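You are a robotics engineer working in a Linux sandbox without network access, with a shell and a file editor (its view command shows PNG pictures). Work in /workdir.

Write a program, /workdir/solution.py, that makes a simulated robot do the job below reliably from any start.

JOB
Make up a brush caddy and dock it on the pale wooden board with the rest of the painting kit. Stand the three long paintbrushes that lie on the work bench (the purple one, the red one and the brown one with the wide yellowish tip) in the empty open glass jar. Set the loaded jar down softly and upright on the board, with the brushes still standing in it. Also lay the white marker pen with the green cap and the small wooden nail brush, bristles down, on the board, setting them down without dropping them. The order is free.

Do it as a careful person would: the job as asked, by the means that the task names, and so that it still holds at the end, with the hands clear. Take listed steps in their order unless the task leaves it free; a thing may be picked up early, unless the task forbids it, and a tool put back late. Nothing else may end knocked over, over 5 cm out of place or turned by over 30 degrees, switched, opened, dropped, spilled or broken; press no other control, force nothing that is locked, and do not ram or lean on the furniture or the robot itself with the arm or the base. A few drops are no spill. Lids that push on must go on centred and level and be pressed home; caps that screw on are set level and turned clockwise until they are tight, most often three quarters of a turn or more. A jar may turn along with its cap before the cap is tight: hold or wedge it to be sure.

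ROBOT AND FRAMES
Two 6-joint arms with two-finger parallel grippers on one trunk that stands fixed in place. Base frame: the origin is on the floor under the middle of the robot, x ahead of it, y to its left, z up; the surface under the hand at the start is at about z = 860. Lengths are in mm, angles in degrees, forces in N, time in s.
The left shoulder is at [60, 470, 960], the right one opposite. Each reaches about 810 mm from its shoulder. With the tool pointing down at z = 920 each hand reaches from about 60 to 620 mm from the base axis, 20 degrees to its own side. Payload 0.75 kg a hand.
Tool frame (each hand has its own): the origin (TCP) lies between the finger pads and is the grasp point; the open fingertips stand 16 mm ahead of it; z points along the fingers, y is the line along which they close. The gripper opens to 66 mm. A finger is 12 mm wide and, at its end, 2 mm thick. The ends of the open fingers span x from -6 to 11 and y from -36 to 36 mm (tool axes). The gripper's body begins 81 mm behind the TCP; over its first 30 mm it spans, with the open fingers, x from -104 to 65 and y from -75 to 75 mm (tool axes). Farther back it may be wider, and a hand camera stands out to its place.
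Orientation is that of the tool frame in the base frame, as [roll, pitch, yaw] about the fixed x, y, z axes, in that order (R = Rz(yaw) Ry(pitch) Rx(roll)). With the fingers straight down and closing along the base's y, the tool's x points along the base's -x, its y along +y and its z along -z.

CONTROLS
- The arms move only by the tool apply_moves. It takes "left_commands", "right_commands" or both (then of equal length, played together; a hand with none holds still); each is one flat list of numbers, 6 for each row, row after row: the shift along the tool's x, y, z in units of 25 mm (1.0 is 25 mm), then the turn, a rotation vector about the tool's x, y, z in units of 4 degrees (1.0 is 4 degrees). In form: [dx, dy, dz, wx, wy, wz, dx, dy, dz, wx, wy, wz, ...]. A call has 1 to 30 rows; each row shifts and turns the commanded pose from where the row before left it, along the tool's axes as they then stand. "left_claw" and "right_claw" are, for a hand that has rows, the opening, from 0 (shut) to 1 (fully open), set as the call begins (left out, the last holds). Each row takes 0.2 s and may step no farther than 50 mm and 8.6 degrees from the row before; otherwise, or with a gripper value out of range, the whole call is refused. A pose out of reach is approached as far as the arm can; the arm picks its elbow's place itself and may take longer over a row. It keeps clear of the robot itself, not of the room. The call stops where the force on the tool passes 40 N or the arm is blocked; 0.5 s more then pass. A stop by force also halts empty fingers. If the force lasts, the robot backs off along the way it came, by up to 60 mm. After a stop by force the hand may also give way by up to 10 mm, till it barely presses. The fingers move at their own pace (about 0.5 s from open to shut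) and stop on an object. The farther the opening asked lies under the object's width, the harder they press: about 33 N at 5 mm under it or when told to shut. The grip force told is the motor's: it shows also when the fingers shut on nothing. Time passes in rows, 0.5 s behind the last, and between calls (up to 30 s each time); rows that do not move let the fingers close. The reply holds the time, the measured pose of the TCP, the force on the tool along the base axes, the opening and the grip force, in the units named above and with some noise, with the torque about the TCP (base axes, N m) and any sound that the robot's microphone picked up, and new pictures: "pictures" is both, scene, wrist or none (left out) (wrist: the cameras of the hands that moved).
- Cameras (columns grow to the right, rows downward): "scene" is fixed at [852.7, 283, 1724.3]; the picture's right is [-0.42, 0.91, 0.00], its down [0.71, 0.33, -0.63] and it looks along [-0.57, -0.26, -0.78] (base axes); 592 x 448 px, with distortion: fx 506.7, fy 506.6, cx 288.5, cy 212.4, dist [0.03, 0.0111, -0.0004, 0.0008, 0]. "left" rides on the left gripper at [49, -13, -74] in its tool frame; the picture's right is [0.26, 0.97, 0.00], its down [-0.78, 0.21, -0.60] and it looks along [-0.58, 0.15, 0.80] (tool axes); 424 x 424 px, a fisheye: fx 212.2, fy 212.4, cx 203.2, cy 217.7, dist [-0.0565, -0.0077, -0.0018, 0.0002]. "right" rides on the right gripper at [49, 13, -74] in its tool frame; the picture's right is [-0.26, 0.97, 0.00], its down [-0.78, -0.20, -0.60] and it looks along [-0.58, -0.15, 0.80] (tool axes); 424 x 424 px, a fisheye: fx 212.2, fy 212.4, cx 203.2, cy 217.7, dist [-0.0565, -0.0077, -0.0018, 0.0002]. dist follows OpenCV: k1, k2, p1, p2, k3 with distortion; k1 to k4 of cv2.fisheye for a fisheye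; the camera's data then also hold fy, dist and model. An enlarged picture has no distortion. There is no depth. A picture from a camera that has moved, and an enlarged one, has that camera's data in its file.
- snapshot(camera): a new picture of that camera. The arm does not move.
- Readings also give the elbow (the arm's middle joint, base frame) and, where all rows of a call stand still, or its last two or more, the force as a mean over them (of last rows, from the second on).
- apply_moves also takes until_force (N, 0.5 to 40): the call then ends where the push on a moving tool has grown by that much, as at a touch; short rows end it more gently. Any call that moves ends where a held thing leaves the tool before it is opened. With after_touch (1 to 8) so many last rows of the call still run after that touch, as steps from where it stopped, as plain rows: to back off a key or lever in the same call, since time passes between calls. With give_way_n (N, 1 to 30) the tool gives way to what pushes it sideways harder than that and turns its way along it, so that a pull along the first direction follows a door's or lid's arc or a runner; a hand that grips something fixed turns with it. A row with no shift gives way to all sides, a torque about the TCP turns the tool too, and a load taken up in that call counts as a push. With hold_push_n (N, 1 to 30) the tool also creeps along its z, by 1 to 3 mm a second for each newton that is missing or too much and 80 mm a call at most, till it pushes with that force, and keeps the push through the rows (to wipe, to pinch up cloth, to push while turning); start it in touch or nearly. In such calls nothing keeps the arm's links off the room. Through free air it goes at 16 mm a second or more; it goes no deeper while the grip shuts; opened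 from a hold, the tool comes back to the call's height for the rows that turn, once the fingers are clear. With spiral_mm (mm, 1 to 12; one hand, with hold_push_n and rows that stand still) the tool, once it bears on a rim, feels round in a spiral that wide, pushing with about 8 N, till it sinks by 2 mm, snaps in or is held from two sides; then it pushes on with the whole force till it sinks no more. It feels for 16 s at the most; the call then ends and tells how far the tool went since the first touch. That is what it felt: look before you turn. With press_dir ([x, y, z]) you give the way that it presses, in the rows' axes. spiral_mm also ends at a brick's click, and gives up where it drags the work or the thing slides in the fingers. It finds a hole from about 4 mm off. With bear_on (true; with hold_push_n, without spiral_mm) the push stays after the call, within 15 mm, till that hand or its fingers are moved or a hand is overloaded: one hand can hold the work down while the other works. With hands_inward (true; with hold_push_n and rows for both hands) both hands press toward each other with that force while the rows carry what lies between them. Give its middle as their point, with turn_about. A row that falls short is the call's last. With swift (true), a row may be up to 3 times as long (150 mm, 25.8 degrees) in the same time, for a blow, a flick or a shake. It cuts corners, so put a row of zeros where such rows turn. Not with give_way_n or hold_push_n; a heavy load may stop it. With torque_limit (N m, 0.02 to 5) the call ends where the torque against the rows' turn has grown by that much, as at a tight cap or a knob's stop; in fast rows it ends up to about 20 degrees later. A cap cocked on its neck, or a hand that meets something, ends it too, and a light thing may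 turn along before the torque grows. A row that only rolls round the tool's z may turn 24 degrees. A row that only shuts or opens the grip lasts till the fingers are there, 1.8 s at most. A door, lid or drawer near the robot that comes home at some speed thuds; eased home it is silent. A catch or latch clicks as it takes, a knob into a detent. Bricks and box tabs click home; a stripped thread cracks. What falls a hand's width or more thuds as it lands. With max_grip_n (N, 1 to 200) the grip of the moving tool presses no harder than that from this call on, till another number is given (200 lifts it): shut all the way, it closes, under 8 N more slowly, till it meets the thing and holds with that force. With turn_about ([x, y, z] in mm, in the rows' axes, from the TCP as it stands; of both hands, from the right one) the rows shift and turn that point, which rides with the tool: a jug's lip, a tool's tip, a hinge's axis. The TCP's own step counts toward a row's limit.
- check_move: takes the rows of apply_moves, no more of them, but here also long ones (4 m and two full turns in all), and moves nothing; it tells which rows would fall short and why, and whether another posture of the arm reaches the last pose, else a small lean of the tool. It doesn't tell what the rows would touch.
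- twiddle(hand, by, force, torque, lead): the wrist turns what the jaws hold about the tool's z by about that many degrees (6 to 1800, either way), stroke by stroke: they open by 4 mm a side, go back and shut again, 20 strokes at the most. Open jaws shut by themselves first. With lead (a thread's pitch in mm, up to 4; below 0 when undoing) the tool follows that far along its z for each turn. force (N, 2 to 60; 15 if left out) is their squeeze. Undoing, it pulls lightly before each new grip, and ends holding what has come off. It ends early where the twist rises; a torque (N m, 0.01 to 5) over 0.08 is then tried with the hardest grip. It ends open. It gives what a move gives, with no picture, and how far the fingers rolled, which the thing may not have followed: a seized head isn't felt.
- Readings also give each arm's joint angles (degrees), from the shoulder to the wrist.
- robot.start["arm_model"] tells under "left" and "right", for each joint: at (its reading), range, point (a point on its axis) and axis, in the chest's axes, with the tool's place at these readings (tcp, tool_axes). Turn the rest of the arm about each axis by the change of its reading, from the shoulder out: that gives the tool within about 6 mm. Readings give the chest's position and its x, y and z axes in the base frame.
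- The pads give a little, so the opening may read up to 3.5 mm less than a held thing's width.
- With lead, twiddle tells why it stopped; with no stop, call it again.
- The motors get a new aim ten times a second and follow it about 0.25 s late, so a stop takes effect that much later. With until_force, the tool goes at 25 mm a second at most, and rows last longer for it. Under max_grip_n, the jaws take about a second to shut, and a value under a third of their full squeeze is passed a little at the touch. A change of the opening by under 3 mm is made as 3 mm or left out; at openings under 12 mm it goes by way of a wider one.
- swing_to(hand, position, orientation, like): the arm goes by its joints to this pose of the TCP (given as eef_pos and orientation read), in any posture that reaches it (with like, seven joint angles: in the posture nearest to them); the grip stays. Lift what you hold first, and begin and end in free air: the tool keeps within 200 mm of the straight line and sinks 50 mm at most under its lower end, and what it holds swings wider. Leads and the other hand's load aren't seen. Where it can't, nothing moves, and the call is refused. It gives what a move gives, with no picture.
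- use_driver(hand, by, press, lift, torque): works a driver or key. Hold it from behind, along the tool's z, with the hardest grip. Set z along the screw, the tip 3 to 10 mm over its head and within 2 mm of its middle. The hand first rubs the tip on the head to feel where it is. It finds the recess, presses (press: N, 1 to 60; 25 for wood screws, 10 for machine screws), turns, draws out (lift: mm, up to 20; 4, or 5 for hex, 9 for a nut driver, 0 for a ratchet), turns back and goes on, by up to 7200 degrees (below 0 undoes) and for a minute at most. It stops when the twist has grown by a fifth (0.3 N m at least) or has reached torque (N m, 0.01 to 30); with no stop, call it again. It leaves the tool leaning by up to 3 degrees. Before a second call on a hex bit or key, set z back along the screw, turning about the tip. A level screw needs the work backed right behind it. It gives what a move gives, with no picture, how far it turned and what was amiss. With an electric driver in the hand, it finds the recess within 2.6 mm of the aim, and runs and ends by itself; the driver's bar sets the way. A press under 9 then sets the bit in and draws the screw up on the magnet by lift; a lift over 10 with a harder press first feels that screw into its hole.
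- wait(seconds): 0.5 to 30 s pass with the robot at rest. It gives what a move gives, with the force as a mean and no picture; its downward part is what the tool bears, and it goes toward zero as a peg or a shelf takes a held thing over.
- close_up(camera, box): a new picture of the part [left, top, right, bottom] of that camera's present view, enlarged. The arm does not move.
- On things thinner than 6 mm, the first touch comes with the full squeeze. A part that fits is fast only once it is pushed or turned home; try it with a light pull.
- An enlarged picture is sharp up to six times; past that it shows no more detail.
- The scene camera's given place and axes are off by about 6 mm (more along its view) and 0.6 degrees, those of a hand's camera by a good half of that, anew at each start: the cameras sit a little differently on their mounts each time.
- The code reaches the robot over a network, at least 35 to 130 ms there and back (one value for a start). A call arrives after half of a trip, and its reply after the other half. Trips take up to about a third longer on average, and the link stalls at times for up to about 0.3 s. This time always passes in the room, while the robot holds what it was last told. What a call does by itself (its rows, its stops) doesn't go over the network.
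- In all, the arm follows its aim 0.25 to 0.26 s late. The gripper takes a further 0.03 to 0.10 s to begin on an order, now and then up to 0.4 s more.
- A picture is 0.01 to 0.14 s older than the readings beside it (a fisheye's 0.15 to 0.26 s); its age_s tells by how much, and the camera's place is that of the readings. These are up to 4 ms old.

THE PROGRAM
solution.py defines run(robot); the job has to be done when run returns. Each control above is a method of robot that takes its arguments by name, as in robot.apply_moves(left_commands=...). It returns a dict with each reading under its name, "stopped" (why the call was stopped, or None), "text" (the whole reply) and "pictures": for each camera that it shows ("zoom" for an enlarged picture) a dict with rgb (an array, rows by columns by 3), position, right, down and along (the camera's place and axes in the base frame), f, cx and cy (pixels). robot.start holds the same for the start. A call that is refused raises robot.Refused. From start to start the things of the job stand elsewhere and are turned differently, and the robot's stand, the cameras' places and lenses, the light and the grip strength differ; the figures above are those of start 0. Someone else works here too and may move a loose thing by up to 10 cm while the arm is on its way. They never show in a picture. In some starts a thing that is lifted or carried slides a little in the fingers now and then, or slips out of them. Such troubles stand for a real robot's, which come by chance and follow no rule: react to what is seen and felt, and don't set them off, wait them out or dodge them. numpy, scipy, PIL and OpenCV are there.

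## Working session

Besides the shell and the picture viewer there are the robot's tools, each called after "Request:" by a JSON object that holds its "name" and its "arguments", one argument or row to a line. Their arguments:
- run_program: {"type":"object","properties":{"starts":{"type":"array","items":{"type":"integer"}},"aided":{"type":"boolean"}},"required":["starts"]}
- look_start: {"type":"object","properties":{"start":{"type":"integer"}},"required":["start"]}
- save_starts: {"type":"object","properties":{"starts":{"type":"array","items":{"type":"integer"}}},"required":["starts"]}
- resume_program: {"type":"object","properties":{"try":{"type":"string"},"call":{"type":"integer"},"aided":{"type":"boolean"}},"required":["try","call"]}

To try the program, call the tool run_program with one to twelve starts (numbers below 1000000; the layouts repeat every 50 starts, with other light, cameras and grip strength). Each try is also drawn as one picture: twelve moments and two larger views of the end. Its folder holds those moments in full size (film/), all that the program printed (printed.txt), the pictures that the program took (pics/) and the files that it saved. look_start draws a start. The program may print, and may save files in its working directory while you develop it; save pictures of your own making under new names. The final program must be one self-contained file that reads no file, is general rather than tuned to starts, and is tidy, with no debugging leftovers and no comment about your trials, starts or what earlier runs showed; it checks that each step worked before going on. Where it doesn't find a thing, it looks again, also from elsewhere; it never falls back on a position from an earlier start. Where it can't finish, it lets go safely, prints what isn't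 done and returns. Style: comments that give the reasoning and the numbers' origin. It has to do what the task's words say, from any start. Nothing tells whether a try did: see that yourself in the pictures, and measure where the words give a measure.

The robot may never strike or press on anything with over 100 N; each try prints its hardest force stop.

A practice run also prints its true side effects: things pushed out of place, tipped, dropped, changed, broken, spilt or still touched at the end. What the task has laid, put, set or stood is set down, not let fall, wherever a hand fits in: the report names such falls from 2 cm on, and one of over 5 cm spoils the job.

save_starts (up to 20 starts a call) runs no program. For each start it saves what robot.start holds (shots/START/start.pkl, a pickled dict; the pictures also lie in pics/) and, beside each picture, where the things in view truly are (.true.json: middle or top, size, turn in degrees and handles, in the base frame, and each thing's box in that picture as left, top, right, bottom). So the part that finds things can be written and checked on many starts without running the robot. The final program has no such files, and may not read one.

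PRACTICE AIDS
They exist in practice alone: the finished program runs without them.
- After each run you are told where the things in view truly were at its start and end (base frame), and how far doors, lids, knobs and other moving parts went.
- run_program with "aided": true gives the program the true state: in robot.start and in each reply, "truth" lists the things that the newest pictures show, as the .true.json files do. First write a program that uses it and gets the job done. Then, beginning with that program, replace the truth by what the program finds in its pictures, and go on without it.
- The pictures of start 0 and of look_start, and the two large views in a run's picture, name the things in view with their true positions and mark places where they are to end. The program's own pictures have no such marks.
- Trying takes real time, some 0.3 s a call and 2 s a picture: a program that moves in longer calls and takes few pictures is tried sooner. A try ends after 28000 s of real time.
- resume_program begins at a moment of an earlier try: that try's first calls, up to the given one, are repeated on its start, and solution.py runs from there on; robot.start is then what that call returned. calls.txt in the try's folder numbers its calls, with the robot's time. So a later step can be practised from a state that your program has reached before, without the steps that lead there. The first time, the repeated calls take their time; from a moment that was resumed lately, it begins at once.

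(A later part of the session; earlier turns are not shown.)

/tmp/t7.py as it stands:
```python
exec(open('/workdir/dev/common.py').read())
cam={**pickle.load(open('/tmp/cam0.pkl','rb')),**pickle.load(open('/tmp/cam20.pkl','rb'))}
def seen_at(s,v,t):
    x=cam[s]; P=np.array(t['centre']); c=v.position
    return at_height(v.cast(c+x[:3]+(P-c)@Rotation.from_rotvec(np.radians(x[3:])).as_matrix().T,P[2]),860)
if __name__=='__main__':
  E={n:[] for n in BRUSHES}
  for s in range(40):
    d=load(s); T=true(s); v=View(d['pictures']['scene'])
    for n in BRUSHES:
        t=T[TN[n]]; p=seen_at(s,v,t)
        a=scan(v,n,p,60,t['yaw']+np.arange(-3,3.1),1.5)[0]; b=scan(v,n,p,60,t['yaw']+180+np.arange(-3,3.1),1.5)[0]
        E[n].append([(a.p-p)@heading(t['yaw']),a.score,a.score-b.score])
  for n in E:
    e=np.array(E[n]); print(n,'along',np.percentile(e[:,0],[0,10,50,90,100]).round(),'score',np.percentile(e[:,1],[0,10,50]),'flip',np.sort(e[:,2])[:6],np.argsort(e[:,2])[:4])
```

```bash
cd /workdir; cat dev/p2_vision.py
```

```text
# -------------------------------------------------------------------- things

BENCH_Z = 860.0
BOARD_HEIGHT, JAR_HEIGHT = 18.0, 86.0
JAR_RADIUS, RIM_RADIUS, MOUTH_RADIUS = 33.5, 28.0, 23.0


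def rod(*stations):
    """Outline from (distance along the thing, width) pairs."""
    s = np.array(stations, float)
    return np.vstack([s * [1, 0.5], s[::-1] * [1, -0.5]])


def slab(length, width, corner):
    """Outline of a rectangle with rounded corners."""
    a = np.radians(np.concatenate([np.linspace(k, k + 90, 5) for k in (0, 90, 180, 270)]))
    signs = np.repeat([[1, 1], [-1, 1], [-1, -1], [1, -1]], 5, axis=0)
    return signs * [length / 2 - corner, width / 2 - corner] + corner * np.column_stack([np.cos(a), np.sin(a)])


def circle(radius):
    return slab(2 * radius, 2 * radius, radius)


# Shapes in mm, measured in rectified close-ups; +x runs to the bristles or to the cap.
# cue: the map it shows in. level: height of the outline that is matched, above its support.
# grip: where the fingers take it. hue: (R - G, B - G) of a handle, in logs, against the bench.
THINGS = {
    "purple brush": dict(cue="thin", level=5, height=10, grip=20, width=9.5, hue=(0.22, 0.17), outline=rod(
        (-103, 3.5), (-45, 9), (-10, 10), (45, 9.5), (83, 14), (103, 16))),
    "red brush": dict(cue="thin", level=5, height=10, grip=28, width=9.5, hue=(0.56, 0.1), outline=rod(
        (-97, 2.5), (-45, 7), (0, 9.5), (50, 9), (82, 13), (97, 14))),
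    "brown brush": dict(cue="thin", level=5, height=10, grip=16, width=9.5, hue=(0.22, -0.25), outline=rod(
        (-99.5, 3), (-35, 9.5), (30, 9.5), (66, 14), (90, 22), (99.5, 18))),
    "marker": dict(cue="green", level=9, height=18, grip=2, width=18, outline=rod((-67.5, 18), (67.5, 18))),
    "nail brush": dict(cue="wood", level=32, height=34, grip=0, width=36, outline=slab(95, 36, 12)),
    "board": dict(cue="wood", level=BOARD_HEIGHT, height=BOARD_HEIGHT, outline=slab(180, 130, 1)),
    "jar": dict(cue="glass", level=JAR_HEIGHT - 1, height=JAR_HEIGHT, outline=circle(JAR_RADIUS)),
}
BRUSHES = ["purple brush", "red brush", "brown brush"]


class Sighting:
    """Where a thing was seen: `p` is the point of its support under its middle."""

    def __init__(self, name, p, yaw=0.0, score=0.0):
        self.name, self.p, self.yaw, self.score = name, np.asarray(p, float), float(yaw), float(score)

    def place(self, points):
        """Points of the thing's own frame in the base frame."""
        points = np.atleast_2d(np.asarray(points, float))
        return self.p + points @ turn(UP, self.yaw)[:, :points.shape[1]].T

    def body(self, margin=0.0):
        """Corners of the prism that holds the thing, `margin` wider all round."""
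        outline = THINGS[self.name]["outline"]
        foot = self.place(outline + margin * np.sign(outline))
        return np.vstack([foot, foot + UP * THINGS[self.name]["height"]])


# -------------------------------------------------------------------- seeing

UNSURE = 0.35       # a point out of sight speaks neither for a thing nor against it


def ramp(values, low, high):
    return np.clip((values - low) / (high - low), 0, 1).astype(np.float32)


def disc(pixels):
    size = int(round(pixels)) | 1
    return cv2.getStructuringElement(cv2.MORPH_ELLIPSE, (size, size))


def filled(shape, outlines):
    """Outlines (in pixels) drawn into a 0/1 image."""
    image = np.zeros(shape, np.uint8)
    for outline in outlines:
        cv2.fillPoly(image, [np.round(np.asarray(outline) * 16).astype(np.int32)], 1, shift=4)
    return image


def hull(points):
    return cv2.convexHull(np.asarray(points, np.float32))[:, 0]


class View:
    """A picture with its camera. `hidden` are convex bodies that block the view."""

    def __init__(self, picture, hidden=()):
        self.camera = picture
        self.position = np.asarray(picture["position"], float)
        self.axes = np.column_stack([picture[k] for k in ("right", "down", "along")])
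        self.rgb = np.asarray(picture["rgb"], np.float32)
        shape = self.rgb.shape[:2]
        self.clear = 1 - filled(shape, [hull(self.project(body)) for body in hidden])
        if picture.get("model") == "fisheye":
            # The lens draws a circle as wide as the picture; the corners stay black.
            v, u = np.indices(shape)
            self.clear[np.hypot(u - shape[1] / 2, v - shape[0] / 2) > shape[0] / 2 - 5] = 0
        self.white = np.ones(3, np.float32)
        colours, seen = self.sample(self.grid(np.array([430, 0, BENCH_Z]), (220, 600), 5))
        if seen.sum() > 20:
            # The pale blue bench is the brightest thing in blue; wood has two thirds of that.
            blue = colours[..., 2]
            self.white = np.median(colours[seen & (blue > 0.85 * np.percentile(blue[seen], 97))], axis=0)

    def without(self, bodies):
        """The same view with more bodies blocking it."""
        view = copy.copy(self)
        view.clear = self.clear & ~filled(self.clear.shape, [hull(self.project(body)) for body in bodies])
        return view

    def project(self, points):
        c = self.camera
        x, y, z = np.moveaxis((np.asarray(points, float) - self.position) @ self.axes, -1, 0)
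        if c.get("model") == "fisheye":
            k, r = c["dist"], np.hypot(x, y) + 1e-9
            t = np.minimum(np.arctan2(r, z), 1.5)
            scale = t * (1 + k[0] * t**2 + k[1] * t**4 + k[2] * t**6 + k[3] * t**8) / r
            x, y = x * scale, y * scale
        else:
            x, y = x / np.maximum(z, 1), y / np.maximum(z, 1)
            if c.get("dist") is not None:
                k, r2 = c["dist"], np.minimum(x * x + y * y, 2)
                scale = 1 + k[0] * r2 + k[1] * r2**2 + k[4] * r2**3
                x, y = (x * scale + 2 * k[2] * x * y + k[3] * (r2 + 2 * x * x),
                        y * scale + k[2] * (r2 + 2 * y * y) + 2 * k[3] * x * y)
        return np.stack([c["cx"] + c["f"] * x, c["cy"] + c.get("fy", c["f"]) * y], -1)

    @staticmethod
    def grid(centre, half, mm, axes=np.eye(3)):
        """Points of a plane about `centre`: columns along axes[:, 0], rows along axes[:, 1]."""
        nu, nv = (int(round(h / mm)) for h in half)
        v, u = np.mgrid[-nv:nv + 1, -nu:nu + 1] * float(mm)
        return centre + u[..., None] * axes[:, 0] + v[..., None] * axes[:, 1]

    def sample(self, points, mm=0.0):
        """Colours (1 is the bench's) at a grid of points, and which of the points are in sight."""
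        at = np.clip(self.project(points), -5, 2000).astype(np.float32)
        rgb = self.rgb
        middle = points[points.shape[0] // 2, points.shape[1] // 2]
        pixels = mm * self.camera["f"] / np.linalg.norm(middle - self.position)
        if pixels > 1.5:                # a coarse grid would skip thin lines
            rgb = cv2.GaussianBlur(rgb, (0, 0), 0.35 * pixels)
        colours = cv2.remap(rgb, at[..., 0], at[..., 1], cv2.INTER_LINEAR, borderMode=cv2.BORDER_REPLICATE)
        seen = cv2.remap(self.clear, at[..., 0], at[..., 1], cv2.INTER_NEAREST) > 0
        return (colours + 4) / self.white, seen

    def cast(self, points, z):
        """Where the camera's rays through the points meet the level z."""
        rays = np.asarray(points, float) - self.position
        return self.position + rays * ((z - self.position[2]) / rays[..., 2:])


def surroundings(colours, pixels):
    """The colours with every dark feature narrower than `pixels` painted over."""
    smooth = cv2.GaussianBlur(colours, (0, 0), 0.8)
    return cv2.morphologyEx(smooth, cv2.MORPH_CLOSE, np.ones((int(pixels) | 1,) * 2, np.uint8))


def cue_map(cue, view, points, mm):
    """How much each point of a grid looks like a kind of thing: 0 to 1, UNSURE where it can't be told."""
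    colours, seen = view.sample(points, mm)
    r, g, b = np.moveaxis(np.log(colours), -1, 0)
    if cue == "thin":       # brushes keep under 0.6 of the light in some channel, shadows over 0.85
        backdrop = surroundings(colours, 28 / mm)
        likeness, sure = ramp((colours / backdrop).min(-1), 0.85, 0.6), backdrop[..., 1] > 0.45
    elif cue == "green":
        likeness, sure = ramp(g - np.maximum(r, b), 0.06, 0.22), True
    elif cue == "wood":     # where the picture is overexposed, wood keeps only a fifth of its colour
        gain = 1 + 4 * ramp(view.white.min(), 250, 258) * ramp(g, -0.1, -0.03)
        likeness = ramp((r - b) * gain, 0.12, 0.3) * ramp((g - b) * gain, 0.05, 0.15)
        # Dark wood may be a side in the shade or the floor beyond the bench.
        likeness, sure = likeness * (1 - (1 - UNSURE) * ramp(r, -0.45, -0.7)), True
    elif cue == "lines":    # the edges of glass refract into lines a millimetre wide
        grey = np.clip(128 + 70 * g, 0, 255).astype(np.uint8)
        fine = np.abs(grey / 70 - cv2.medianBlur(grey, int(4 / mm) | 1) / 70)
        likeness, sure = ramp(cv2.GaussianBlur(fine, (0, 0), 0.8 / mm), 0.02, 0.1), True
    else:                   # seen through the glass, the bench is a neutral grey, 0.5 to 0.75 as bright
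        likeness = (ramp((colours / surroundings(colours, 100 / mm)).mean(-1), 0.92, 0.72)
                    * ramp(g, -1.3, -0.95) * ramp(colours.max(-1) / colours.min(-1), 1.4, 1.2))
        sure = True
    return np.where(seen & sure, likeness, UNSURE).astype(np.float32)


def change_map(view, before, points):
    """How much a grid of points differs from an earlier view, the hand's soft shadows aside."""
    (now, seen), (then, seen_then) = view.sample(points), before.sample(points)
    change = cv2.GaussianBlur(np.log((now + 0.05) / (then + 0.05)), (0, 0), 1)
    # A shadow dims all colours alike, by a fifth at most.
    likeness = np.maximum(ramp(np.abs(change).max(-1), 0.18, 0.4), ramp(np.ptp(change, axis=-1), 0.1, 0.25))
    # The dark hand and handles don't show against what was dark before.
    likeness = np.where(then[..., 1] < 0.45, np.maximum(likeness, UNSURE), likeness)
    return np.where(seen & seen_then, likeness, UNSURE).astype(np.float32)


class Sheet:
    """A level sheet through `centre`, on which bodies are drawn as the camera sees them."""

    def __init__(self, view, centre, size, mm):
        self.view, self.centre, self.mm, self.half = view, centre, mm, int(size / mm)

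    def draw(self, *bodies, convex=True):
        outlines = [(self.view.cast(b, self.centre[2]) - self.centre)[:, :2] / self.mm + self.half for b in bodies]
        return filled((2 * self.half + 1,) * 2, map(hull, outlines) if convex else outlines)

    def stencil(self, parts, body, beyond=None):
        """Weights that sum to 1 over the parts and to -1 over a 7 mm band round them, off the body."""
        band = cv2.dilate(np.max(parts, axis=0), disc(17 / self.mm)) & ~body
        gaps = [band] if beyond is None else [band, beyond]
        weights = sum(sign * m / max(m.sum(), 1) / len(masks)
                      for sign, masks in ((1.0, parts), (-1.0, gaps)) for m in masks)
        dv, du = np.abs(np.argwhere(weights) - self.half).max(0)
        return weights[self.half - dv:self.half + dv + 1, self.half - du:self.half + du + 1].astype(np.float32)

    def scores(self, stencils, reach, cue_of):
        """The best score, and the stencil that gave it, for each shift within `reach` (x, y in mm)."""
        reach = np.round(np.broadcast_to(reach, 2) / self.mm).astype(int)
        half = reach + np.max([s.shape[::-1] for s in stencils], axis=0) // 2
        cue = cue_of(View.grid(self.centre, half * self.mm, self.mm))
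        scores = []
        for weights in stencils:
            v, u = (np.array(cue.shape) - weights.shape) // 2 - reach[::-1]
            scores.append(cv2.matchTemplate(cue[v:cue.shape[0] - v, u:cue.shape[1] - u], weights, cv2.TM_CCORR))
        return np.max(scores, axis=0), np.argmax(scores, axis=0)

    def peak(self, scores):
        """The index of the best score and the shift that it stands for."""
        v, u = np.unravel_index(scores.argmax(), scores.shape)
        return (v, u), np.array([u - scores.shape[1] // 2, v - scores.shape[0] // 2, 0]) * self.mm


def jar_bodies(foot):
    """The jar's neck and its belly."""
    def rings(*layers):
        return np.vstack([Sighting("jar", foot + UP * z).place(circle(radius)) for radius, z in layers])

    return rings((RIM_RADIUS, JAR_HEIGHT - 1), (RIM_RADIUS, 66)), rings((RIM_RADIUS, 70), (32.5, 58), (32.5, 6), (30, 0))


def stencil_of(sheet, thing):
    """The stencil of a thing of the job at a supposed place."""
    outline, level = THINGS[thing.name]["outline"], THINGS[thing.name]["level"]

    def layer(height, shape=outline):
        return thing.place(shape) + UP * height

    def piece(first, last):
        return sheet.draw(layer(level), convex=False) & sheet.draw(layer(level, rod((first, 30), (last, 30))))

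    if thing.name in BRUSHES:   # weighted by length, not by area, or the slender end would hardly count
        body = cv2.dilate(sheet.draw(layer(1), layer(5), layer(9), convex=False), disc(3 / sheet.mm))
        return sheet.stencil([piece(u, u + 35) for u in range(-105, 105, 35)], body)
    if thing.name == "marker":  # its green cap and its green plug
        parts = [piece(22, 68), piece(-68, -57)]
        return sheet.stencil(parts, parts[0] | parts[1])
    if thing.name == "jar":     # greyest at its foot
        body = sheet.draw(*jar_bodies(thing.p))
        return sheet.stencil([sheet.draw(layer(3, circle(30))), body], body)
    # The nail brush's wood ends 16 mm above the bench, where its bristles begin.
    body = sheet.draw(np.vstack([layer(level), layer(16 if thing.name == "nail brush" else 0)]))
    return sheet.stencil([body & ~cv2.erode(body, disc(24 / sheet.mm))], body)


def scan(view, name, near, reach, yaws, mm, count=1):
    """The best matches of a thing within `reach` (x, y in mm) of `near`, at the given yaws."""
    kind = THINGS[name]
    sheet = Sheet(view, near + UP * kind["level"], 1.25 * kind["outline"].max() + 1.5 * kind["level"] + 15, mm)
    stencils = [stencil_of(sheet, Sighting(name, near, yaw)) for yaw in yaws]
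    scores, which = sheet.scores(stencils, reach, lambda points: cue_map(kind["cue"], view, points, mm))
    found = []
    for _ in range(count):
        at, shift = sheet.peak(scores)
        found.append(Sighting(name, near + shift, yaws[which[at]], scores[at]))
        # Rule out this match, and the same streak matched farther along itself.
        gone = (found[-1].place(rod((-150, 22), (150, 22))) - near)[:, :2] / mm + np.array(scores.shape[::-1]) // 2
        scores[filled(scores.shape, [gone]) > 0] = -1
    return found


def fit_rim(view, jar, reach):
    """The jar fitted in a close-up, by the fine lines of its rim and outline."""
    sheet = Sheet(view, jar.p + UP * (JAR_HEIGHT - 1), 150, 0.7)
    body = sheet.draw(*jar_bodies(jar.p))
    outer, inner = (sheet.draw(jar.place(circle(r)) + UP * (JAR_HEIGHT - 1)) for r in (RIM_RADIUS, MOUTH_RADIUS))
    stencil = sheet.stencil([outer & ~inner, body & ~cv2.erode(body, disc(6 / sheet.mm))], body)
    scores, _ = sheet.scores([stencil], reach, lambda points: cue_map("lines", view, points, sheet.mm))
    at, shift = sheet.peak(scores)
    return Sighting("jar", jar.p + shift, 0, scores[at])


def fit_tip(view, before, tip, axis, reach):
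    """How far a hanging brush's tip appears from `tip`, at that height, and the score of the match."""
    sheet = Sheet(view, tip, 130, 0.7)
    stencils = []
    for swing in range(-15, 16, 5):
        along = turn(unit(view.position - tip), swing) @ axis
        axes = np.array([along, unit(np.cross(along, view.position - tip))])
        point, shaft, body, beyond = (sheet.draw(tip + rod(*stations) @ axes) for stations in (
            [(1, 1.5), (20, 2)], [(20, 2), (60, 4)], [(-2, 6), (60, 13), (85, 14)], [(-22, 3), (-3, 3)]))
        stencils.append(sheet.stencil([point, shaft], body, beyond))
    scores, _ = sheet.scores(stencils, reach, lambda points: change_map(view, before, points))
    at, shift = sheet.peak(scores)
    return shift, scores[at]


def fit_fingers(view, before, p, R, gap, reach):
    """How far the open fingers appear from where they are read, at their height, and the score."""
    sheet = Sheet(view, p + R[:, 2] * FINGER_TIP, 200, 0.7)
    pieces = [sheet.draw(p + body @ R.T) for body in finger_bodies(gap)]
    ends = [pieces[k] for k in (0, 1, len(pieces) // 2, len(pieces) // 2 + 1)]
    stencil = sheet.stencil(ends, np.max(pieces, axis=0))
    scores, _ = sheet.scores([stencil], reach, lambda points: change_map(view, before, points))
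    at, shift = sheet.peak(scores)
    return shift, scores[at]


def strip(view, brush):
    """Colours and cue on a strip along a brush, in 1 mm steps: 25 rows across it, 191 columns along."""
    points = view.grid(brush.p + UP * 5, (125, 30), 1, turn(UP, brush.yaw))
    return view.sample(points)[0][18:-18, 30:-30], cue_map("thin", view, points, 1)[18:-18, 30:-30]


def refine(view, rough, reach=8, swing=4, mm=1.0):
    """A rough sighting fitted more closely. A brush is also tried end for end."""
    yaws = rough.yaw + np.linspace(-swing, swing, 2 * int(swing) + 1)
    if rough.name not in BRUSHES:
        return scan(view, rough.name, rough.p, reach, yaws, mm)[0]
    fits = [scan(view, rough.name, rough.p, reach, yaws + flip, mm)[0] for flip in (0, 180)]
    for fit in fits:        # the head is the wider end; a pencil has no wider end
        cue = strip(view, fit)[1]
        fit.score += 0.4 * (cue[:, -30:].mean() - cue[:, :30].mean())
    return max(fits, key=lambda fit: fit.score)


def hue_errors(view, brush):
    """How far the colour of a streak's handle lies from that of each brush."""
    colours, cue = (a[10:15, 40:130] for a in strip(view, brush))
    if np.sum(cue > 0.5) < 20:
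        return dict.fromkeys(BRUSHES, 1.0)
    r, g, b = np.log(colours[cue > 0.5].mean(0))
    hue = np.array([r - g, b - g]) / max(-g, 0.3)       # per unit of darkness, so that blur doesn't matter
    return {name: np.linalg.norm(hue - THINGS[name]["hue"]) for name in BRUSHES}


# The part of the bench that the two arms cover: its middle and its half sizes.
WORK_MIDDLE, WORK_HALF = np.array([430.0, 0.0, BENCH_Z]), (260, 500)


def find_solid(view, name):
    """The best match anywhere on the bench for a thing other than a brush."""
    yaws = {"jar": [0], "marker": np.arange(0, 360, 6)}.get(name, np.arange(0, 180, 8))
    rough = scan(view, name, WORK_MIDDLE, WORK_HALF, yaws, 2.5)[0]
    return refine(view, rough, swing=0 if name == "jar" else 6)


def find_brushes(view):
    """The best match for each brush: dark streaks are found first, then named by their colour."""
    found = {}
    for streak in scan(view, "red brush", WORK_MIDDLE, WORK_HALF, np.arange(0, 360, 4), 2.5, count=7):
        streak = refine(view, streak, reach=45, swing=3, mm=1.5)
        errors = hue_errors(view, streak)
        streak.name = min(errors, key=errors.get)
        brush = refine(view, streak, reach=24, swing=1, mm=1.5)
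        brush.score -= max(errors[brush.name] - 0.2, 0)
        if DEBUG: DEBUG.append((brush,errors))
        if brush.name not in found or brush.score > found[brush.name].score:
            found[brush.name] = brush
            view = view.without([brush.body(3)])
    return found
DEBUG=[]
```

```bash
cd /workdir; cat dev/p3_arm.py dev/common.py dev/dbg.py dev/probe_phys.py dev/logsheet.py
```

```text
# ---------------------------------------------------------------------- arms

class Trouble(Exception):
    """A step did not work; whoever catches this looks again and retries."""


# Friction holds each joint this many degrees short of its command, on the side it
# comes from (half the gap between the two ways of reaching one pose).
JOINT_LAG = np.array([0.18, 1.0, 0.55, 0.2, 0.3, 0.2])
FULL_GAP = 66.0


class Arm:
    """One arm, moved to poses in the base frame with its joints' lag made up for."""

    def __init__(self, robot, side):
        self.robot, self.side = robot, side
        self.lag = np.zeros(6)          # command minus reading, joint by joint
        self.read(robot.start)

    def read(self, reply):
        self.reply = reply
        self.p = np.array(reply[self.side + "_eef_pos"], float)
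        self.R = Rotation.from_euler("xyz", reply[self.side + "_orientation"], degrees=True).as_matrix()
        self.gap = reply[self.side + "_finger_gap"]
        self.q = joints_for(self.side, self.p, self.R)

    def send(self, rows, gap=None, look=None, **options):
        if gap is not None:
            options[self.side + "_claw"] = float(np.clip(gap / FULL_GAP, 0, 1))
        if look:
            options["pictures"] = look
        options[self.side + "_commands"] = [float(v) for row in rows for v in row]
        self.read(self.robot.apply_moves(**options))

    def route(self, start, p, R, step):
        """Joint angles along a straight line of the TCP; None if part of it is out of reach.

        A wide turn follows the wrist's own joints, which keeps them off their limits."""
        p0, R0 = pose_at(self.side, start)
        end = joints_for(self.side, p, R)
        if end is None:
            return None
        swing = Rotation.from_matrix(R0.T @ R).as_rotvec()
        wide = np.linalg.norm(swing) > 0.4 or abs(end[3] + end[5] - start[3] - start[5]) > 90
        if wide:
            axes = [pose_at(self.side, start + (end - start) * t)[1] for t in np.linspace(0, 1, 9)]
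            arc = 8 * max(Rotation.from_matrix(a.T @ b).magnitude() for a, b in zip(axes, axes[1:]))
        else:
            arc = np.linalg.norm(swing)
        # 6.5 of the 8.6 degrees that a row may turn: the rest is for the lag's share.
        count = int(max(1, np.ceil(np.linalg.norm(p - p0) / step), np.ceil(np.degrees(arc) / 6.5)))
        path = []
        for t in np.arange(1, count + 1) / count:
            Rt = (pose_at(self.side, start + (end - start) * t)[1] if wide
                  else R0 @ Rotation.from_rotvec(swing * t).as_matrix())
            q = joints_for(self.side, p0 + (p - p0) * t, Rt)
            if q is None or np.any(q < JOINT_LOW) or np.any(q > JOINT_HIGH):
                return None
            path.append(q)
        return path

    def follow(self, path, gap=None, look=None, **options):
        """Run through joint angles, each commanded beyond its aim by the joint's lag."""
        start, before, lag = self.q, self.q, self.lag
        p0, R0 = pose_at(self.side, self.q + lag)
        rows = []
        for q in path:
            # A joint that is to move by 0.1 degree or more needs its whole lag ahead of it.
            weight = np.minimum(np.abs(q - before) / 0.1, 1)
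            lag = lag * (1 - weight) + JOINT_LAG * np.sign(q - before) * weight
            p1, R1 = pose_at(self.side, q + lag)
            swing = np.degrees(Rotation.from_matrix(R0.T @ R1).as_rotvec())
            parts = int(np.ceil(max(np.linalg.norm(p1 - p0) / 49, np.linalg.norm(swing) / 8.5, 1e-3)))
            for _ in range(parts):
                rows.append(np.concatenate([R0.T @ (p1 - p0) / parts / 25, swing / parts / 4]))
                R0 = R0 @ Rotation.from_rotvec(np.radians(swing) / parts).as_matrix()
            p0, before = p1, q
        if look:
            rows.append(np.zeros(6))    # a hand camera's picture is up to 0.26 s old
        for first in range(0, len(rows), 30):
            self.send(rows[first:first + 30], gap, look if first + 30 >= len(rows) else None, **options)
            if self.reply["stopped"]:
                self.lag = np.zeros(6)  # a stop takes the command back to where the tool got
                return False
        # A joint that has just travelled sits at the edge of its friction band.
        travelled = np.abs(self.q - start) > 1.5
        self.lag = np.where(travelled, lag, np.clip(path[-1] + lag - self.q, -JOINT_LAG, JOINT_LAG))
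        return True

    def go(self, p, R=None, step=35, within=None, **options):
        """Move straight to a pose; with `within`, correct till the reading is that near (mm)."""
        R = self.R if R is None else R
        for _ in range(4):
            path = self.route(self.q, np.asarray(p, float), R, step)
            if path is None:
                raise Trouble("the %s hand cannot get to %s" % (self.side, np.round(p)))
            if not self.follow(path, **options):
                return False
            if within is None or np.linalg.norm(self.p - p) < within:
                break
        return True

    def grip(self, gap, rows=3, **options):
        self.send([np.zeros(6)] * rows, gap, **options)

import pickle,json,time,sys
exec(''.join(open('/workdir/dev/'+f).read() for f in['p0_head.py','p1_geom.py','p2_vision.py']))
np.set_printoptions(precision=2,suppress=True,linewidth=200)
TN={'purple brush':'purple flat brush','red brush':'red flat brush','brown brush':'wide bristle brush','marker':'marker pen','nail brush':'nail brush','board':'birch painting panel','jar':'open empty jar'}
def load(s): return pickle.load(open(f'/workdir/shots/{s}/start.pkl','rb'))
def true(s,cam='scene'): return {t['name']:t for t in json.load(open(f'/workdir/shots/{s}/pics/000_{cam}.true.json'))['things']}
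import pickle
LOG=[]
TAG=['']
class Logged:
    def __init__(s,robot): s._r=robot; s.start=robot.start; s.Refused=robot.Refused; LOG.append(('start',robot.start))
    def __getattr__(s,n):
        f=getattr(s._r,n)
        def g(**k):
            r=f(**k); r['call']=(n,k); LOG.append((TAG[0],r)); return r
        return g
def save(): pickle.dump(LOG,open('log.pkl','wb'))
def truth(r): return {t['name']:t for t in r['truth']}
def zoom(robot,P,w,tag):
    c=robot.start['pictures']['scene']; d=np.array(P)-c['position']
    u,v=c['cx']+c['f']*(d@c['right'])/(d@c['along']),c['cy']+c['f']*(d@c['down'])/(d@c['along'])
    TAG[0]=tag
    return robot.close_up(camera='scene',box=[max(0,int(u-w)),max(0,int(v-w*.75)),min(592,int(u+w)),min(448,int(v+w*.75))])
def show(r,n):
    t=truth(r).get(n); print('   ',n,t and (t['centre'],t['yaw'],t['tilt'],t['foot_top_z'])); return t
def mv(a,p,R=None,tag='',**k):
    TAG[0]=tag; n=len(LOG); R=a.R if R is None else R; p=np.array(p,float); ok=a.go(p,R,**k)
    print(len(LOG)-1,tag,a.side[0],'calls',len(LOG)-n,'p',p.round(0),'err',(a.p-p).round(1),'q',a.q.round(0),'gap',a.gap,'' if ok else 'STOP')
    return a.reply
SHAPE=True
def run(robot):
    try: job(Logged(robot))
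    finally: save()
def job(robot):
    np.set_printoptions(suppress=True,linewidth=200)
    A={s:Arm(robot,s) for s in('left','right')}
    park={'left':[240,450,1100],'right':[240,-450,1100]}
    for s in A: mv(A[s],park[s],tool_axes(180,0))
    c=robot.start['pictures']['scene']
    if SHAPE:
        a=A['left']
        P=np.array([400,150,1000.]); v=unit(P-c['position']); s=unit(np.cross(v,UP)); u=np.cross(s,v)
        for name,R in [('x',np.column_stack([v,np.cross(-u,v),-u])),('y',np.column_stack([s,np.cross(-u,s),-u])),('y',np.column_stack([-s,np.cross(-u,-s),-u]))]:
            try:
                mv(a,P,R,within=1); zoom(robot,P-R[:,2]*70,110,name)
            except Trouble as e: print(e)
        mv(a,park['left'],tool_axes(180,0))
    def fresh():
        TAG[0]='map'; return truth(robot.snapshot(camera='scene'))
    def jar_now():
        j=at_height(fresh()['open empty jar']['centre'],860); zoom(robot,j+UP*70,70,'jarref'); return j
    for n,s,half,grip,off in[('purple flat brush','left',103,22,0),('red flat brush','left',97,28,8),('wide bristle brush','right',99.5,15,-8)]:
        a=A[s]
        for k in range(2):
            t=fresh()[n]; e=heading(t['yaw']); g=np.array(t['centre'])+e*grip
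            for tilt in(20,10,0,-10):
                R=tool_axes(t['yaw']+180,tilt); p=g-R[:,2]*12
                if reachable(s,p+UP*70,R) is not None: break
            mv(a,p+UP*70,R,tag='hover',look='wrist',gap=36)
        mv(a,p+UP*20,R,tag='hover',look='wrist',within=2)
        mv(a,p-UP*15,R,tag='touch',until_force=6,step=5)
        TAG[0]='open';a.grip(36,1,look='wrist'); TAG[0]='shut'; a.grip(0,4)
        r=mv(a,a.p+UP*60,tag='lift',look='wrist'); show(r,n)
        jar=jar_now(); L=half+grip; mouth=jar+UP*86
        az=bearing(jar-SHOULDER[s])*0.4
        def holding(tip,lean):
            R=tool_axes(az+180,-(90-tilt-lean)); ax=UP*np.cos(np.radians(lean))+heading(az)*np.sin(np.radians(lean))
            return tip+ax*L-R[:,2]*12,R,ax
        mv(a,a.p*[.3,1,0]+[210,0,1060],tool_axes(bearing(R[:,0]),0),tag='up')
        p,R,ax=holding(mouth+UP*25,5)
        r=mv(a,p,R,tag='above',look='both',within=3); t=show(r,n)
        zoom(robot,jar+UP*70,70,'tipzoom')
        j2=at_height(truth(r)['open empty jar']['centre'],860); 
        tl=np.radians(t['tilt']); tip=np.array(t['centre'])-half*(heading(t['yaw'])*np.cos(tl)+UP*np.sin(tl))
        d=mouth+UP*25-tip+(a.p-p); print('tip error',d.round(1),'jar moved',j2-jar); d=d+j2-jar
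        side=heading(az+90)*off
        p,R,ax=holding(mouth+UP*10+d+side,5); mv(a,p,R,tag='above',within=2)
        p,R,ax=holding(mouth-UP*30+d+side-heading(az)*3,12); r=mv(a,p,R,tag='in',step=10,look='both'); show(r,n)
        p,R,ax=holding(jar+UP*12+d+side-heading(az)*17,20); r=mv(a,p,R,tag='in',step=10,look='both'); show(r,n)
        mv(a,p-UP*16,R,tag='bottom',step=4,until_force=5)
        TAG[0]='bottom'; a.grip(0,1,look='both'); show(a.reply,n); show(a.reply,'open empty jar')
        TAG[0]='open'; a.grip(24,4,look='both'); show(a.reply,n)
        r=mv(a,a.p-R[:,2]*70,tag='away',step=15,look='both')
        for m in('purple flat brush','red flat brush','wide bristle brush','open empty jar'): show(r,m)
        zoom(robot,mouth+UP*20,80,'after')
        mv(a,park[s],tool_axes(180,0),tag='park',gap=66)
    a=A['left']; jar=jar_now(); az=bearing(jar-SHOULDER['left'])+22
    R=tool_axes(az+180,-45)
    for back,up in ((110,40),(70,10),(45,0),(25,0)):
        r=mv(a,jar+UP*(79+up)-R[:,2]*back-heading(az)*5,R,tag='jarview',look='both',within=2)
        TAG[0]='jarwz'; robot.close_up(camera='left',box=[90,30,320,260]); zoom(robot,jar+UP*70,70,'jarhand')
        jar=at_height(truth(r)['open empty jar']['centre'],860)
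    r=mv(a,jar+UP*79-heading(az)*5,R,tag='jarat',look='both',step=8); show(r,'open empty jar');zoom(robot,jar+UP*70,70,'jarhand')
    TAG[0]='shut'; a.grip(0,4,look='both'); print(a.gap); show(a.reply,'open empty jar')
    r=mv(a,a.p+UP*32,R,tag='lift',look='both',step=8); show(r,'open empty jar')
    b=np.array(fresh()['birch painting panel']['centre']); R2=tool_axes(bearing(b-SHOULDER['left'])+22+180,-45)
    r=mv(a,at_height(b,a.p[2]),R2,tag='carry',look='both',step=12); show(r,'open empty jar')
    mv(a,a.p-UP*30,R2,tag='down',step=4,until_force=5)
    TAG[0]='down'; a.grip(0,1,look='both'); show(a.reply,'open empty jar')
    TAG[0]='open'; a.grip(66,4); r=mv(a,a.p-R2[:,2]*70,tag='away',step=12,look='both'); show(r,'open empty jar')
    mv(a,park['left'],tool_axes(180,0),tag='park',look='scene');zoom(robot,b+UP*70,90,'end')
import pickle,sys,numpy as np,cv2
run,cam,cols=sys.argv[1],sys.argv[2].split(','),int(sys.argv[3])
L=pickle.load(open(f'/workdir/runs/{run}/log.pkl','rb'))
ims=[]
for i,(t,r) in enumerate(L):
    for c in cam:
        if c in r.get('pictures',{}) and (len(sys.argv)<5 or str(i) in sys.argv[4:] or t in sys.argv[4:]):
            im=r['pictures'][c]['rgb'][:,:,::-1].copy(); im=cv2.resize(im,(int(im.shape[1]*424/im.shape[0]),424),interpolation=cv2.INTER_AREA)
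            cv2.putText(im,f'{i} {t}',(3,15),0,0.55,(0,255,255),1); ims.append(im)
w=max(i.shape[1] for i in ims); ims=[np.pad(i,((0,0),(0,w-i.shape[1]),(0,0))) for i in ims]
while len(ims)%cols: ims.append(ims[0]*0)
cv2.imwrite('/workdir/view/a.png',np.vstack([np.hstack(ims[i:i+cols]) for i in range(0,len(ims),cols)]))
```

```bash
cd /workdir; cat /tmp/t8.py; echo ------; cat /tmp/t2.py; echo ------; cat /tmp/t10.py; echo -----; cat /tmp/t5.py; ls /tmp/t*.py; cat runs/007_start3/printed.txt | head -120
```

```text
exec(open('/tmp/t7.py').read().replace("__name__=='__main__'","0"))
for s in range(int(sys.argv[1]),int(sys.argv[2])):
    d=load(s); T=true(s); v=View(d['pictures']['scene'])
    F={n:find_solid(v,n) for n in ['board','nail brush','marker']}
    v2=v.without([F[n].body(3) for n in F]); DEBUG[:]=[0]
    B=find_brushes(v2)
    for f,h in DEBUG[1:]:
        n=f.name
        t=T[TN[n]]; e=(f.p-seen_at(s,v,t))@turn(UP,t['yaw']); ok=abs(e[0])<40 and abs(e[1])<10
        print('OK' if ok else 'NO',n[:3],'%.2f'%f.score,s,np.array(list(h.values())),f.p[:2].round(),'E',round(e[0]),round(wrap(f.yaw-t['yaw'])))
------
exec(open('/workdir/dev/common.py').read())
C=np.array([430,0,860.])
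for s in range(40):
    d=load(s); T=true(s); v=View(d['pictures']['scene']); t0=time.time(); out=[]
    for n in ['marker','nail brush','board','jar']:
        yaws={'marker':np.arange(0,360,6),'jar':[0]}.get(n,np.arange(0,180,8))
        f=scan(v,n,C,(260,460),yaws,2.5,2)
        e=np.array(T[TN[n]]['centre'])-f[0].p
        out.append('%s %4.0f %4.0f %.2f/%.2f%s'%(n[:3],np.hypot(*e[:2]),wrap(f[0].yaw-T[TN[n]]['yaw'],360 if n=='marker' else 180) if n!='jar' else 0,f[0].score,f[1].score,'!!' if np.hypot(*e[:2])>25 else '  '))
    print(s,*out,round(time.time()-t0,1),v.white)
------
exec(open('/workdir/dev/common.py').read())
from collections import Counter
names=Counter(); 
def allthings(s):
    T={}
    for c in('scene','left','right'): T.update(true(s,c))
    return T
def dist(t,P):
    e=(P-t['centre'])@turn(UP,t['yaw']); h=np.array(t['size'])/2
    if 'jar' in t['name'] : d=np.column_stack([np.hypot(e[:,0],e[:,1])-h[0],np.abs(e[:,2])-h[2]])
    else: d=np.abs(e)-h
    return (np.linalg.norm(np.maximum(d,0),axis=1)+np.minimum(d.max(1),0)).min()
def pts(gap): return np.vstack([np.linspace(a,b,7) for B in hand_bodies(gap) for i,a in enumerate(B) for b in B[:i]])
H=pts(34)
if __name__=='__main__':
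  for s in range(40):
    T=allthings(s); names.update((n,tuple(t['size'])) for n,t in T.items() if 'size' in t); out=[]
    for n in BRUSHES:
        t=T[TN[n]]; g=np.array(t['centre'])+heading(t['yaw'])*THINGS[n]['grip']; o=''
        for tilt in(20,10,0):
            R=tool_axes(t['yaw']+180,tilt); p=g-R[:,2]*12
            d,who=min((dist(u,p+H@R.T),m) for m,u in T.items() if m!=TN[n] and 'size' in u)
            rs=''.join(sd[0] for sd in('left','right') if all(reachable(sd,p+UP*h,R) is not None for h in(0,60)))
            o+=' %3d%-2s'%(min(d,99),rs)
            if tilt==20: w=who if d<20 else ''
        out.append(n[:3]+o+' %-12s'%w[:12])
    print('%2d'%s,*out,sep='|')
  print(names)
-----
exec(open('/workdir/dev/common.py').read())
R={}
for s in range(int(sys.argv[1]),int(sys.argv[2])):
    d=load(s); T=true(s); v=View(d['pictures']['scene']); t0=time.time()
    F={n:find_solid(v,n) for n in ['board','nail brush','marker','jar']}
    v2=v.without([F[n].body(3) for n in ['board','nail brush','marker']])
    B,M=find_brushes(v2,BRUSHES); F.update(B)
    # camera fit
    P=np.array([T[TN[n]]['centre'] for n in F]); Q=np.array([f.p+UP*(P[i,2]-860) for i,f in enumerate(F.values())])
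    def res(x): 
        c=np.array(v.position); Pw=c+x[:3]+(P-c)@Rotation.from_rotvec(np.radians(x[3:])).as_matrix().T
        return np.concatenate([(v.cast(Pw,P[:,2:])-Q)[:,:2].ravel(),x[:3]/6,x[3:]/.6])
    def cast(pts,z): rays=pts-v.position; return v.position+rays*((z-v.position[2])/rays[:,2:])
    v.cast=cast
    o=least_squares(res,np.zeros(6),loss='soft_l1'); r=o.fun[:14].reshape(-1,2)
    out=[]
    for (n,f),e in zip(F.items(),r):
        ye=0 if n=='jar' else wrap(f.yaw-T[TN[n]]['yaw'],180 if n in('board','nail brush') else 360)
        e=e@turn(UP,T[TN[n]]['yaw'])[:2,:2]
        x=''
        if n in BRUSHES:
            others=[m.score for m in M if m.name==n and not(np.linalg.norm(m.p-f.p)<70 and abs(wrap(m.yaw-f.yaw,180))<10)]
            x='/%.2f'%max(others)
        out.append('%s %3.0f%3.0f%4.0f %.2f%s'%(n[:3],*e,ye,f.score,x))
    print('%2d'%s,*out,sep='|'); R[s]=o.x
pickle.dump(R,open('/tmp/cam%s.pkl'%sys.argv[1],'wb'))
/tmp/t1.py
/tmp/t10.py
/tmp/t11.py
/tmp/t12.py
/tmp/t13.py
/tmp/t14.py
/tmp/t15.py
/tmp/t2.py
/tmp/t3.py
/tmp/t4.py
/tmp/t5.py
/tmp/t6.py
/tmp/t7.py
/tmp/t8.py
/tmp/t9.py
1  l calls 1 p [ 240.  450. 1100.] err [-1.2 -0.3  1.4] q [ -6. -33. 112.  -1. 101.  -6.] gap 65.9 
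2  r calls 1 p [ 240. -450. 1100.] err [-1.4  1.3 -1.9] q [  6. -33. 113.   1. 100.   6.] gap 65.9 
6  l calls 4 p [ 400.  150. 1000.] err [-0.9  0.7 -1.6] q [-60.   8. 106.  56.  54. -92.] gap 65.9 
10  l calls 3 p [ 400.  150. 1000.] err [ 0.3  0.8 -0.4] q [-60.   8. 106.  56.  54.  -2.] gap 65.9 
the left hand cannot get to [ 400.  150. 1000.]
12  l calls 1 p [ 240.  450. 1100.] err [-3.6  1.2  2. ] q [ -5. -34. 113.  -1. 101.  -5.] gap 65.9 
14 hover l calls 1 p [436. 272. 946.] err [ 0.6  2.9 -8.7] q [-33.  27.  78.  12.  92.  38.] gap 36.0 
16 hover l calls 1 p [436. 272. 946.] err [ 0.9  1.1 -1.8] q [-34.  26.  78.  13.  92.  38.] gap 36.0 
18 hover l calls 2 p [436. 272. 896.] err [-0.4 -1.2 -0.8] q [-34.  29.  83.  13.  84.  36.] gap 36.0 
19 touch l calls 1 p [436. 272. 861.] err [ 0.6  0.7 14.8] q [-34.  30.  84.  13.  81.  36.] gap 36.0 STOP
22 lift l calls 1 p [434. 275. 938.] err [ 1.4  0.  -3. ] q [-33.  27.  79.  13.  92.  38.] gap 8.3 
    purple flat brush ([429.0, 297.0, 923.0], -72.0, 1, [916.0, 930.0])
25 up l calls 1 p [ 341.  275. 1060.] err [ 2.3 -1.2  1.5] q [-35.  -3.  93.   0.  90.  38.] gap 8.3 
27 above l calls 2 p [ 506.   41. 1101.] err [-0.   0.8 -1.6] q [-54.  21.  75.  58.  39. -68.] gap 8.3 
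    purple flat brush ([518.0, 41.0, 1075.0], -9.0, 84, [972.0, 1178.0])
tip error [-1.4 -0.9 -3.2] jar moved [0. 0. 0.]
30 above l calls 2 p [ 505.   40. 1082.] err [-0.5 -1.3 -0.8] q [-54.  22.  78.  61.  38. -73.] gap 8.3 
31 in l calls 1 p [ 517.   36. 1041.] err [-1.4  0.7 -1. ] q [-53.  27.  74.  51.  39. -64.] gap 8.3 
    purple flat brush ([524.0, 38.0, 1016.0], -13.0, 77, [914.0, 1118.0])
32 in l calls 1 p [520.  35. 994.] err [ 0.1  2.1 -0.3] q [-51.  31.  71.  40.  41. -56.] gap 8.3 
    purple flat brush ([526.0, 38.0, 968.0], -14.0, 69, [870.0, 1066.0])
33 bottom l calls 1 p [520.  35. 978.] err [-0.1  2.6 12.9] q [-51.  31.  72.  40.  40. -56.] gap 8.3 STOP
    purple flat brush ([526.0, 39.0, 966.0], -13.0, 69, [868.0, 1064.0])
    open empty jar ([506.0, 41.0, 903.0], -176.0, 0, [860.0, 946.0])
    purple flat brush ([528.0, 33.0, 954.0], -19.0, 68, [861.0, 1048.0])
36 away l calls 1 p [ 470.   54. 1037.] err [ 1.   1.2 -3.4] q [-54.  21.  80.  41.  44. -59.] gap 24.5 
    purple flat brush ([528.0, 33.0, 954.0], -19.0, 68, [861.0, 1048.0])
    red flat brush ([344.0, 257.0, 865.0], 94.0, 0, [860.0, 870.0])
    wide bristle brush ([469.0, -331.0, 865.0], 96.0, 0, [859.0, 871.0])
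    open empty jar ([506.0, 41.0, 903.0], -176.0, 0, [860.0, 946.0])
38 park l calls 1 p [ 240.  450. 1100.] err [1.7 1.1 1.4] q [ -5. -34. 113.  -1. 100.  -4.] gap 65.9 
40 hover l calls 1 p [342. 289. 946.] err [-1.1  0.6 -3.6] q [ -22.   -5.  122.  -22.   57. -106.] gap 36.0 
42 hover l calls 1 p [342. 289. 946.] err [0.3 0.4 2.9] q [ -22.   -6.  122.  -21.   57. -106.] gap 36.0 
43 hover l calls 1 p [342. 289. 896.] err [ 0.2 -0.7 -0.9] q [ -22.   -1.  127.  -25.   47. -100.] gap 36.0 
44 touch l calls 1 p [342. 289. 861.] err [-0.1  1.7 14.8] q [-22.   2. 129. -27.  43. -97.] gap 35.6 STOP
47 lift l calls 1 p [342. 291. 936.] err [1.4 1.  2. ] q [ -22.   -5.  122.  -22.   56. -105.] gap 8.3 
    red flat brush ([345.0, 258.0, 927.0], 94.0, 1, [921.0, 932.0])
50 up l calls 1 p [ 313.  292. 1060.] err [-1.3 -0.9 -8.9] q [ -35.  -10.  102.   -0.   87. -130.] gap 8.3 
51 above l calls 1 p [ 506.   41. 1101.] err [ 0.4 -2.  -1.3] q [-54.  22.  74.  57.  40. -66.] gap 8.3 
    red flat brush ([516.0, 39.0, 1063.0], -22.0, 85, [966.0, 1160.0])
tip error [-1.8 -3.2  3.3] jar moved [0. 0. 0.]
54 above l calls 2 p [ 507.   45. 1089.] err [0.  0.2 0.3] q [-53.  21.  78.  60.  37. -71.] gap 8.3 
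55 in l calls 1 p [ 519.   42. 1048.] err [-1.5  1.9  3.7] q [-52.  25.  75.  50.  39. -63.] gap 8.3 
    red flat brush ([523.0, 45.0, 1015.0], -13.0, 78, [919.0, 1111.0])
56 in l calls 1 p [ 522.   40. 1001.] err [ 1.1 -1.  -1.3] q [-50.  31.  71.  40.  41. -55.] gap 8.3 
    red flat brush ([524.0, 42.0, 962.0], -16.0, 70, [869.0, 1055.0])
57 bottom l calls 1 p [522.  40. 985.] err [-0.2 -0.6 12.6] q [-51.  31.  71.  39.  41. -54.] gap 8.3 STOP
    red flat brush ([523.0, 43.0, 965.0], -18.0, 69, [873.0, 1058.0])
    open empty jar ([506.0, 41.0, 903.0], -176.0, 0, [860.0, 946.0])
    red flat brush ([527.0, 42.0, 949.0], -13.0, 59, [863.0, 1035.0])
60 away l calls 1 p [ 472.   56. 1047.] err [ 1.   3.1 -6.8] q [-54.  20.  79.  39.  46. -54.] gap 24.5 
    purple flat brush ([527.0, 30.0, 955.0], -22.0, 70, [861.0, 1048.0])
    red flat brush ([527.0, 42.0, 949.0], -13.0, 59, [863.0, 1035.0])
    wide bristle brush ([469.0, -331.0, 865.0], 96.0, 0, [859.0, 871.0])
    open empty jar ([506.0, 41.0, 903.0], -176.0, 0, [860.0, 946.0])
62 park l calls 1 p [ 240.  450. 1100.] err [ 1.1 -2.6 -3.1] q [ -6. -34. 113.  -1.  99.  -5.] gap 65.9 
64 hover r calls 1 p [ 467. -312.  946.] err [ 0.9 -0.5 -7.8] q [ 29.  24.  82. -18.  83. -63.] gap 36.0 
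66 hover r calls 1 p [ 467. -312.  946.] err [ 0.9  0.4 -3.6] q [ 29.  23.  83. -18.  83. -63.] gap 36.0 
68 hover r calls 2 p [ 467. -312.  896.] err [0.8 0.  0.3] q [ 29.  26.  88. -19.  75. -61.] gap 36.0 
69 touch r calls 1 p [ 467. -312.  861.] err [ 1.1 -1.  17.4] q [ 30.  27.  89. -20.  73. -60.] gap 35.6 STOP
72 lift r calls 1 p [ 468. -313.  939.] err [-0.6 -1.4 -6.4] q [ 29.  23.  85. -19.  81. -63.] gap 8.6 
    wide bristle brush ([467.0, -333.0, 919.0], 92.0, 1, [913.0, 926.0])
75 up r calls 1 p [ 350. -314. 1060.] err [ 0.3 -1.6  2.7] q [ 28.  -6.  97.  -0.  89. -68.] gap 8.6 
78 above r calls 3 p [ 505.   41. 1090.] err [ 0.  -1.3  0.6] q [ 59.  37.  51. -52.  47.  60.] gap 8.6 
    wide bristle brush ([509.0, 45.0, 1072.0], -20.0, 83, [972.0, 1172.0])
tip error [ 8.4 -9.4 -1.7] jar moved [0. 0. 0.]
82 above r calls 3 p [ 516.   24. 1073.] err [-0.2  1.  -1. ] q [ 57.  35.  58. -55.  42.  64.] gap 8.6 
83 in r calls 1 p [ 527.   28. 1033.] err [ 0.3 -0.4 -0.8] q [ 55.  40.  53. -45.  45.  56.] gap 8.6 
    wide bristle brush ([529.0, 32.0, 1012.0], -4.0, 76, [914.0, 1111.0])
84 in r calls 1 p [529.  28. 986.] err [ 1.  -0.7 -1.3] q [ 54.  45.  49. -35.  48.  49.] gap 8.6 
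    wide bristle brush ([529.0, 32.0, 965.0], 3.0, 67, [871.0, 1059.0])
85 bottom r calls 1 p [529.  28. 970.] err [ 0.4 -0.7  9.5] q [ 54.  45.  48. -35.  49.  48.] gap 8.6 STOP
    wide bristle brush ([528.0, 32.0, 960.0], 5.0, 66, [866.0, 1053.0])
    open empty jar ([507.0, 41.0, 903.0], -176.0, 1, [860.0, 947.0])
    wide bristle brush ([527.0, 34.0, 953.0], 5.0, 61, [863.0, 1043.0])
88 away r calls 1 p [ 480.    9. 1028.] err [ 0.9 -1.4 -8.1] q [ 57.  33.  61. -38.  51.  53.] gap 23.8 
    purple flat brush ([530.0, 45.0, 954.0], 7.0, 60, [863.0, 1046.0])
    red flat brush ([523.0, 53.0, 951.0], 4.0, 69, [862.0, 1041.0])
    wide bristle brush ([527.0, 34.0, 953.0], 5.0, 61, [863.0, 1043.0])
    open empty jar ([506.0, 41.0, 903.0], -176.0, 0, [860.0, 946.0])
90 park r calls 1 p [ 240. -450. 1100.] err [ 2.8 -4.2 -1. ] q [  3. -33. 113.   2. 100.   2.] gap 65.9 
94 jarview l calls 2 p [ 429.   72. 1057.] err [-1.3  0.4 -1.3] q [-55.  12.  87.  32.  46. -48.] gap 65.9 
98 jarview l calls 2 p [455.  61. 998.] err [ 0.2  0.5 -1.7] q [-53.  19.  87.  36.  39. -54.] gap 65.9 
101 jarview l calls 1 p [472.  55. 971.] err [-0.  -0.3  1.7] q [-52.  24.  85.  37.  36. -54.] gap 65.9 
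107 jarview l calls 4 p [485.  49. 957.] err [-0.2  0.3 -1.1] q [-51.  27.  83.  38.  35. -55.] gap 65.9 
110 jarat l calls 1 p [501.  43. 939.] err [ 0.6 -1.2  4.5] q [-50.  31.  79.  37.  34. -53.] gap 65.9 
    open empty jar ([506.0, 41.0, 903.0], -175.0, 0, [860.0, 946.0])
59.4
    open empty jar ([507.0, 40.0, 904.0], -176.0, 2, [860.0, 948.0])
113 lift l calls 1 p [503.  40. 978.] err [ -2.4   2.9 -14. ] q [-50.  30.  76.  32.  39. -47.] gap 59.4 
    open empty jar ([504.0, 45.0, 922.0], -175.0, 4, [876.0, 968.0])
115 carry l calls 1 p [315. -20. 964.] err [ 0.7 -0.5  1.1] q [-70.  18.  96.  42.  32. -59.] gap 59.4 
    open empty jar ([320.0, -20.0, 923.0], 166.0, 3, [878.0, 968.0])
116 down l calls 1 p [316. -20. 935.] err [-0.6  0.2 29.3] q [-70.  18.  96.  43.  31. -60.] gap 59.4 STOP
    open empty jar ([320.0, -20.0, 922.0], 166.0, 3, [877.0, 967.0])
119 away l calls 1 p [ 277.   12. 1014.] err [-2.3  1.5 -3.6] q [-74.   7. 102.  41.  38. -58.] gap 65.9 
    open empty jar ([320.0, -18.0, 921.0], 165.0, 0, [878.0, 964.0])
120 park l calls 1 p [ 240.  450. 1100.] err [-0.4  0.8  1.2] q [ -4. -34. 113.  -2. 100.  -4.] gap 65.9 
```

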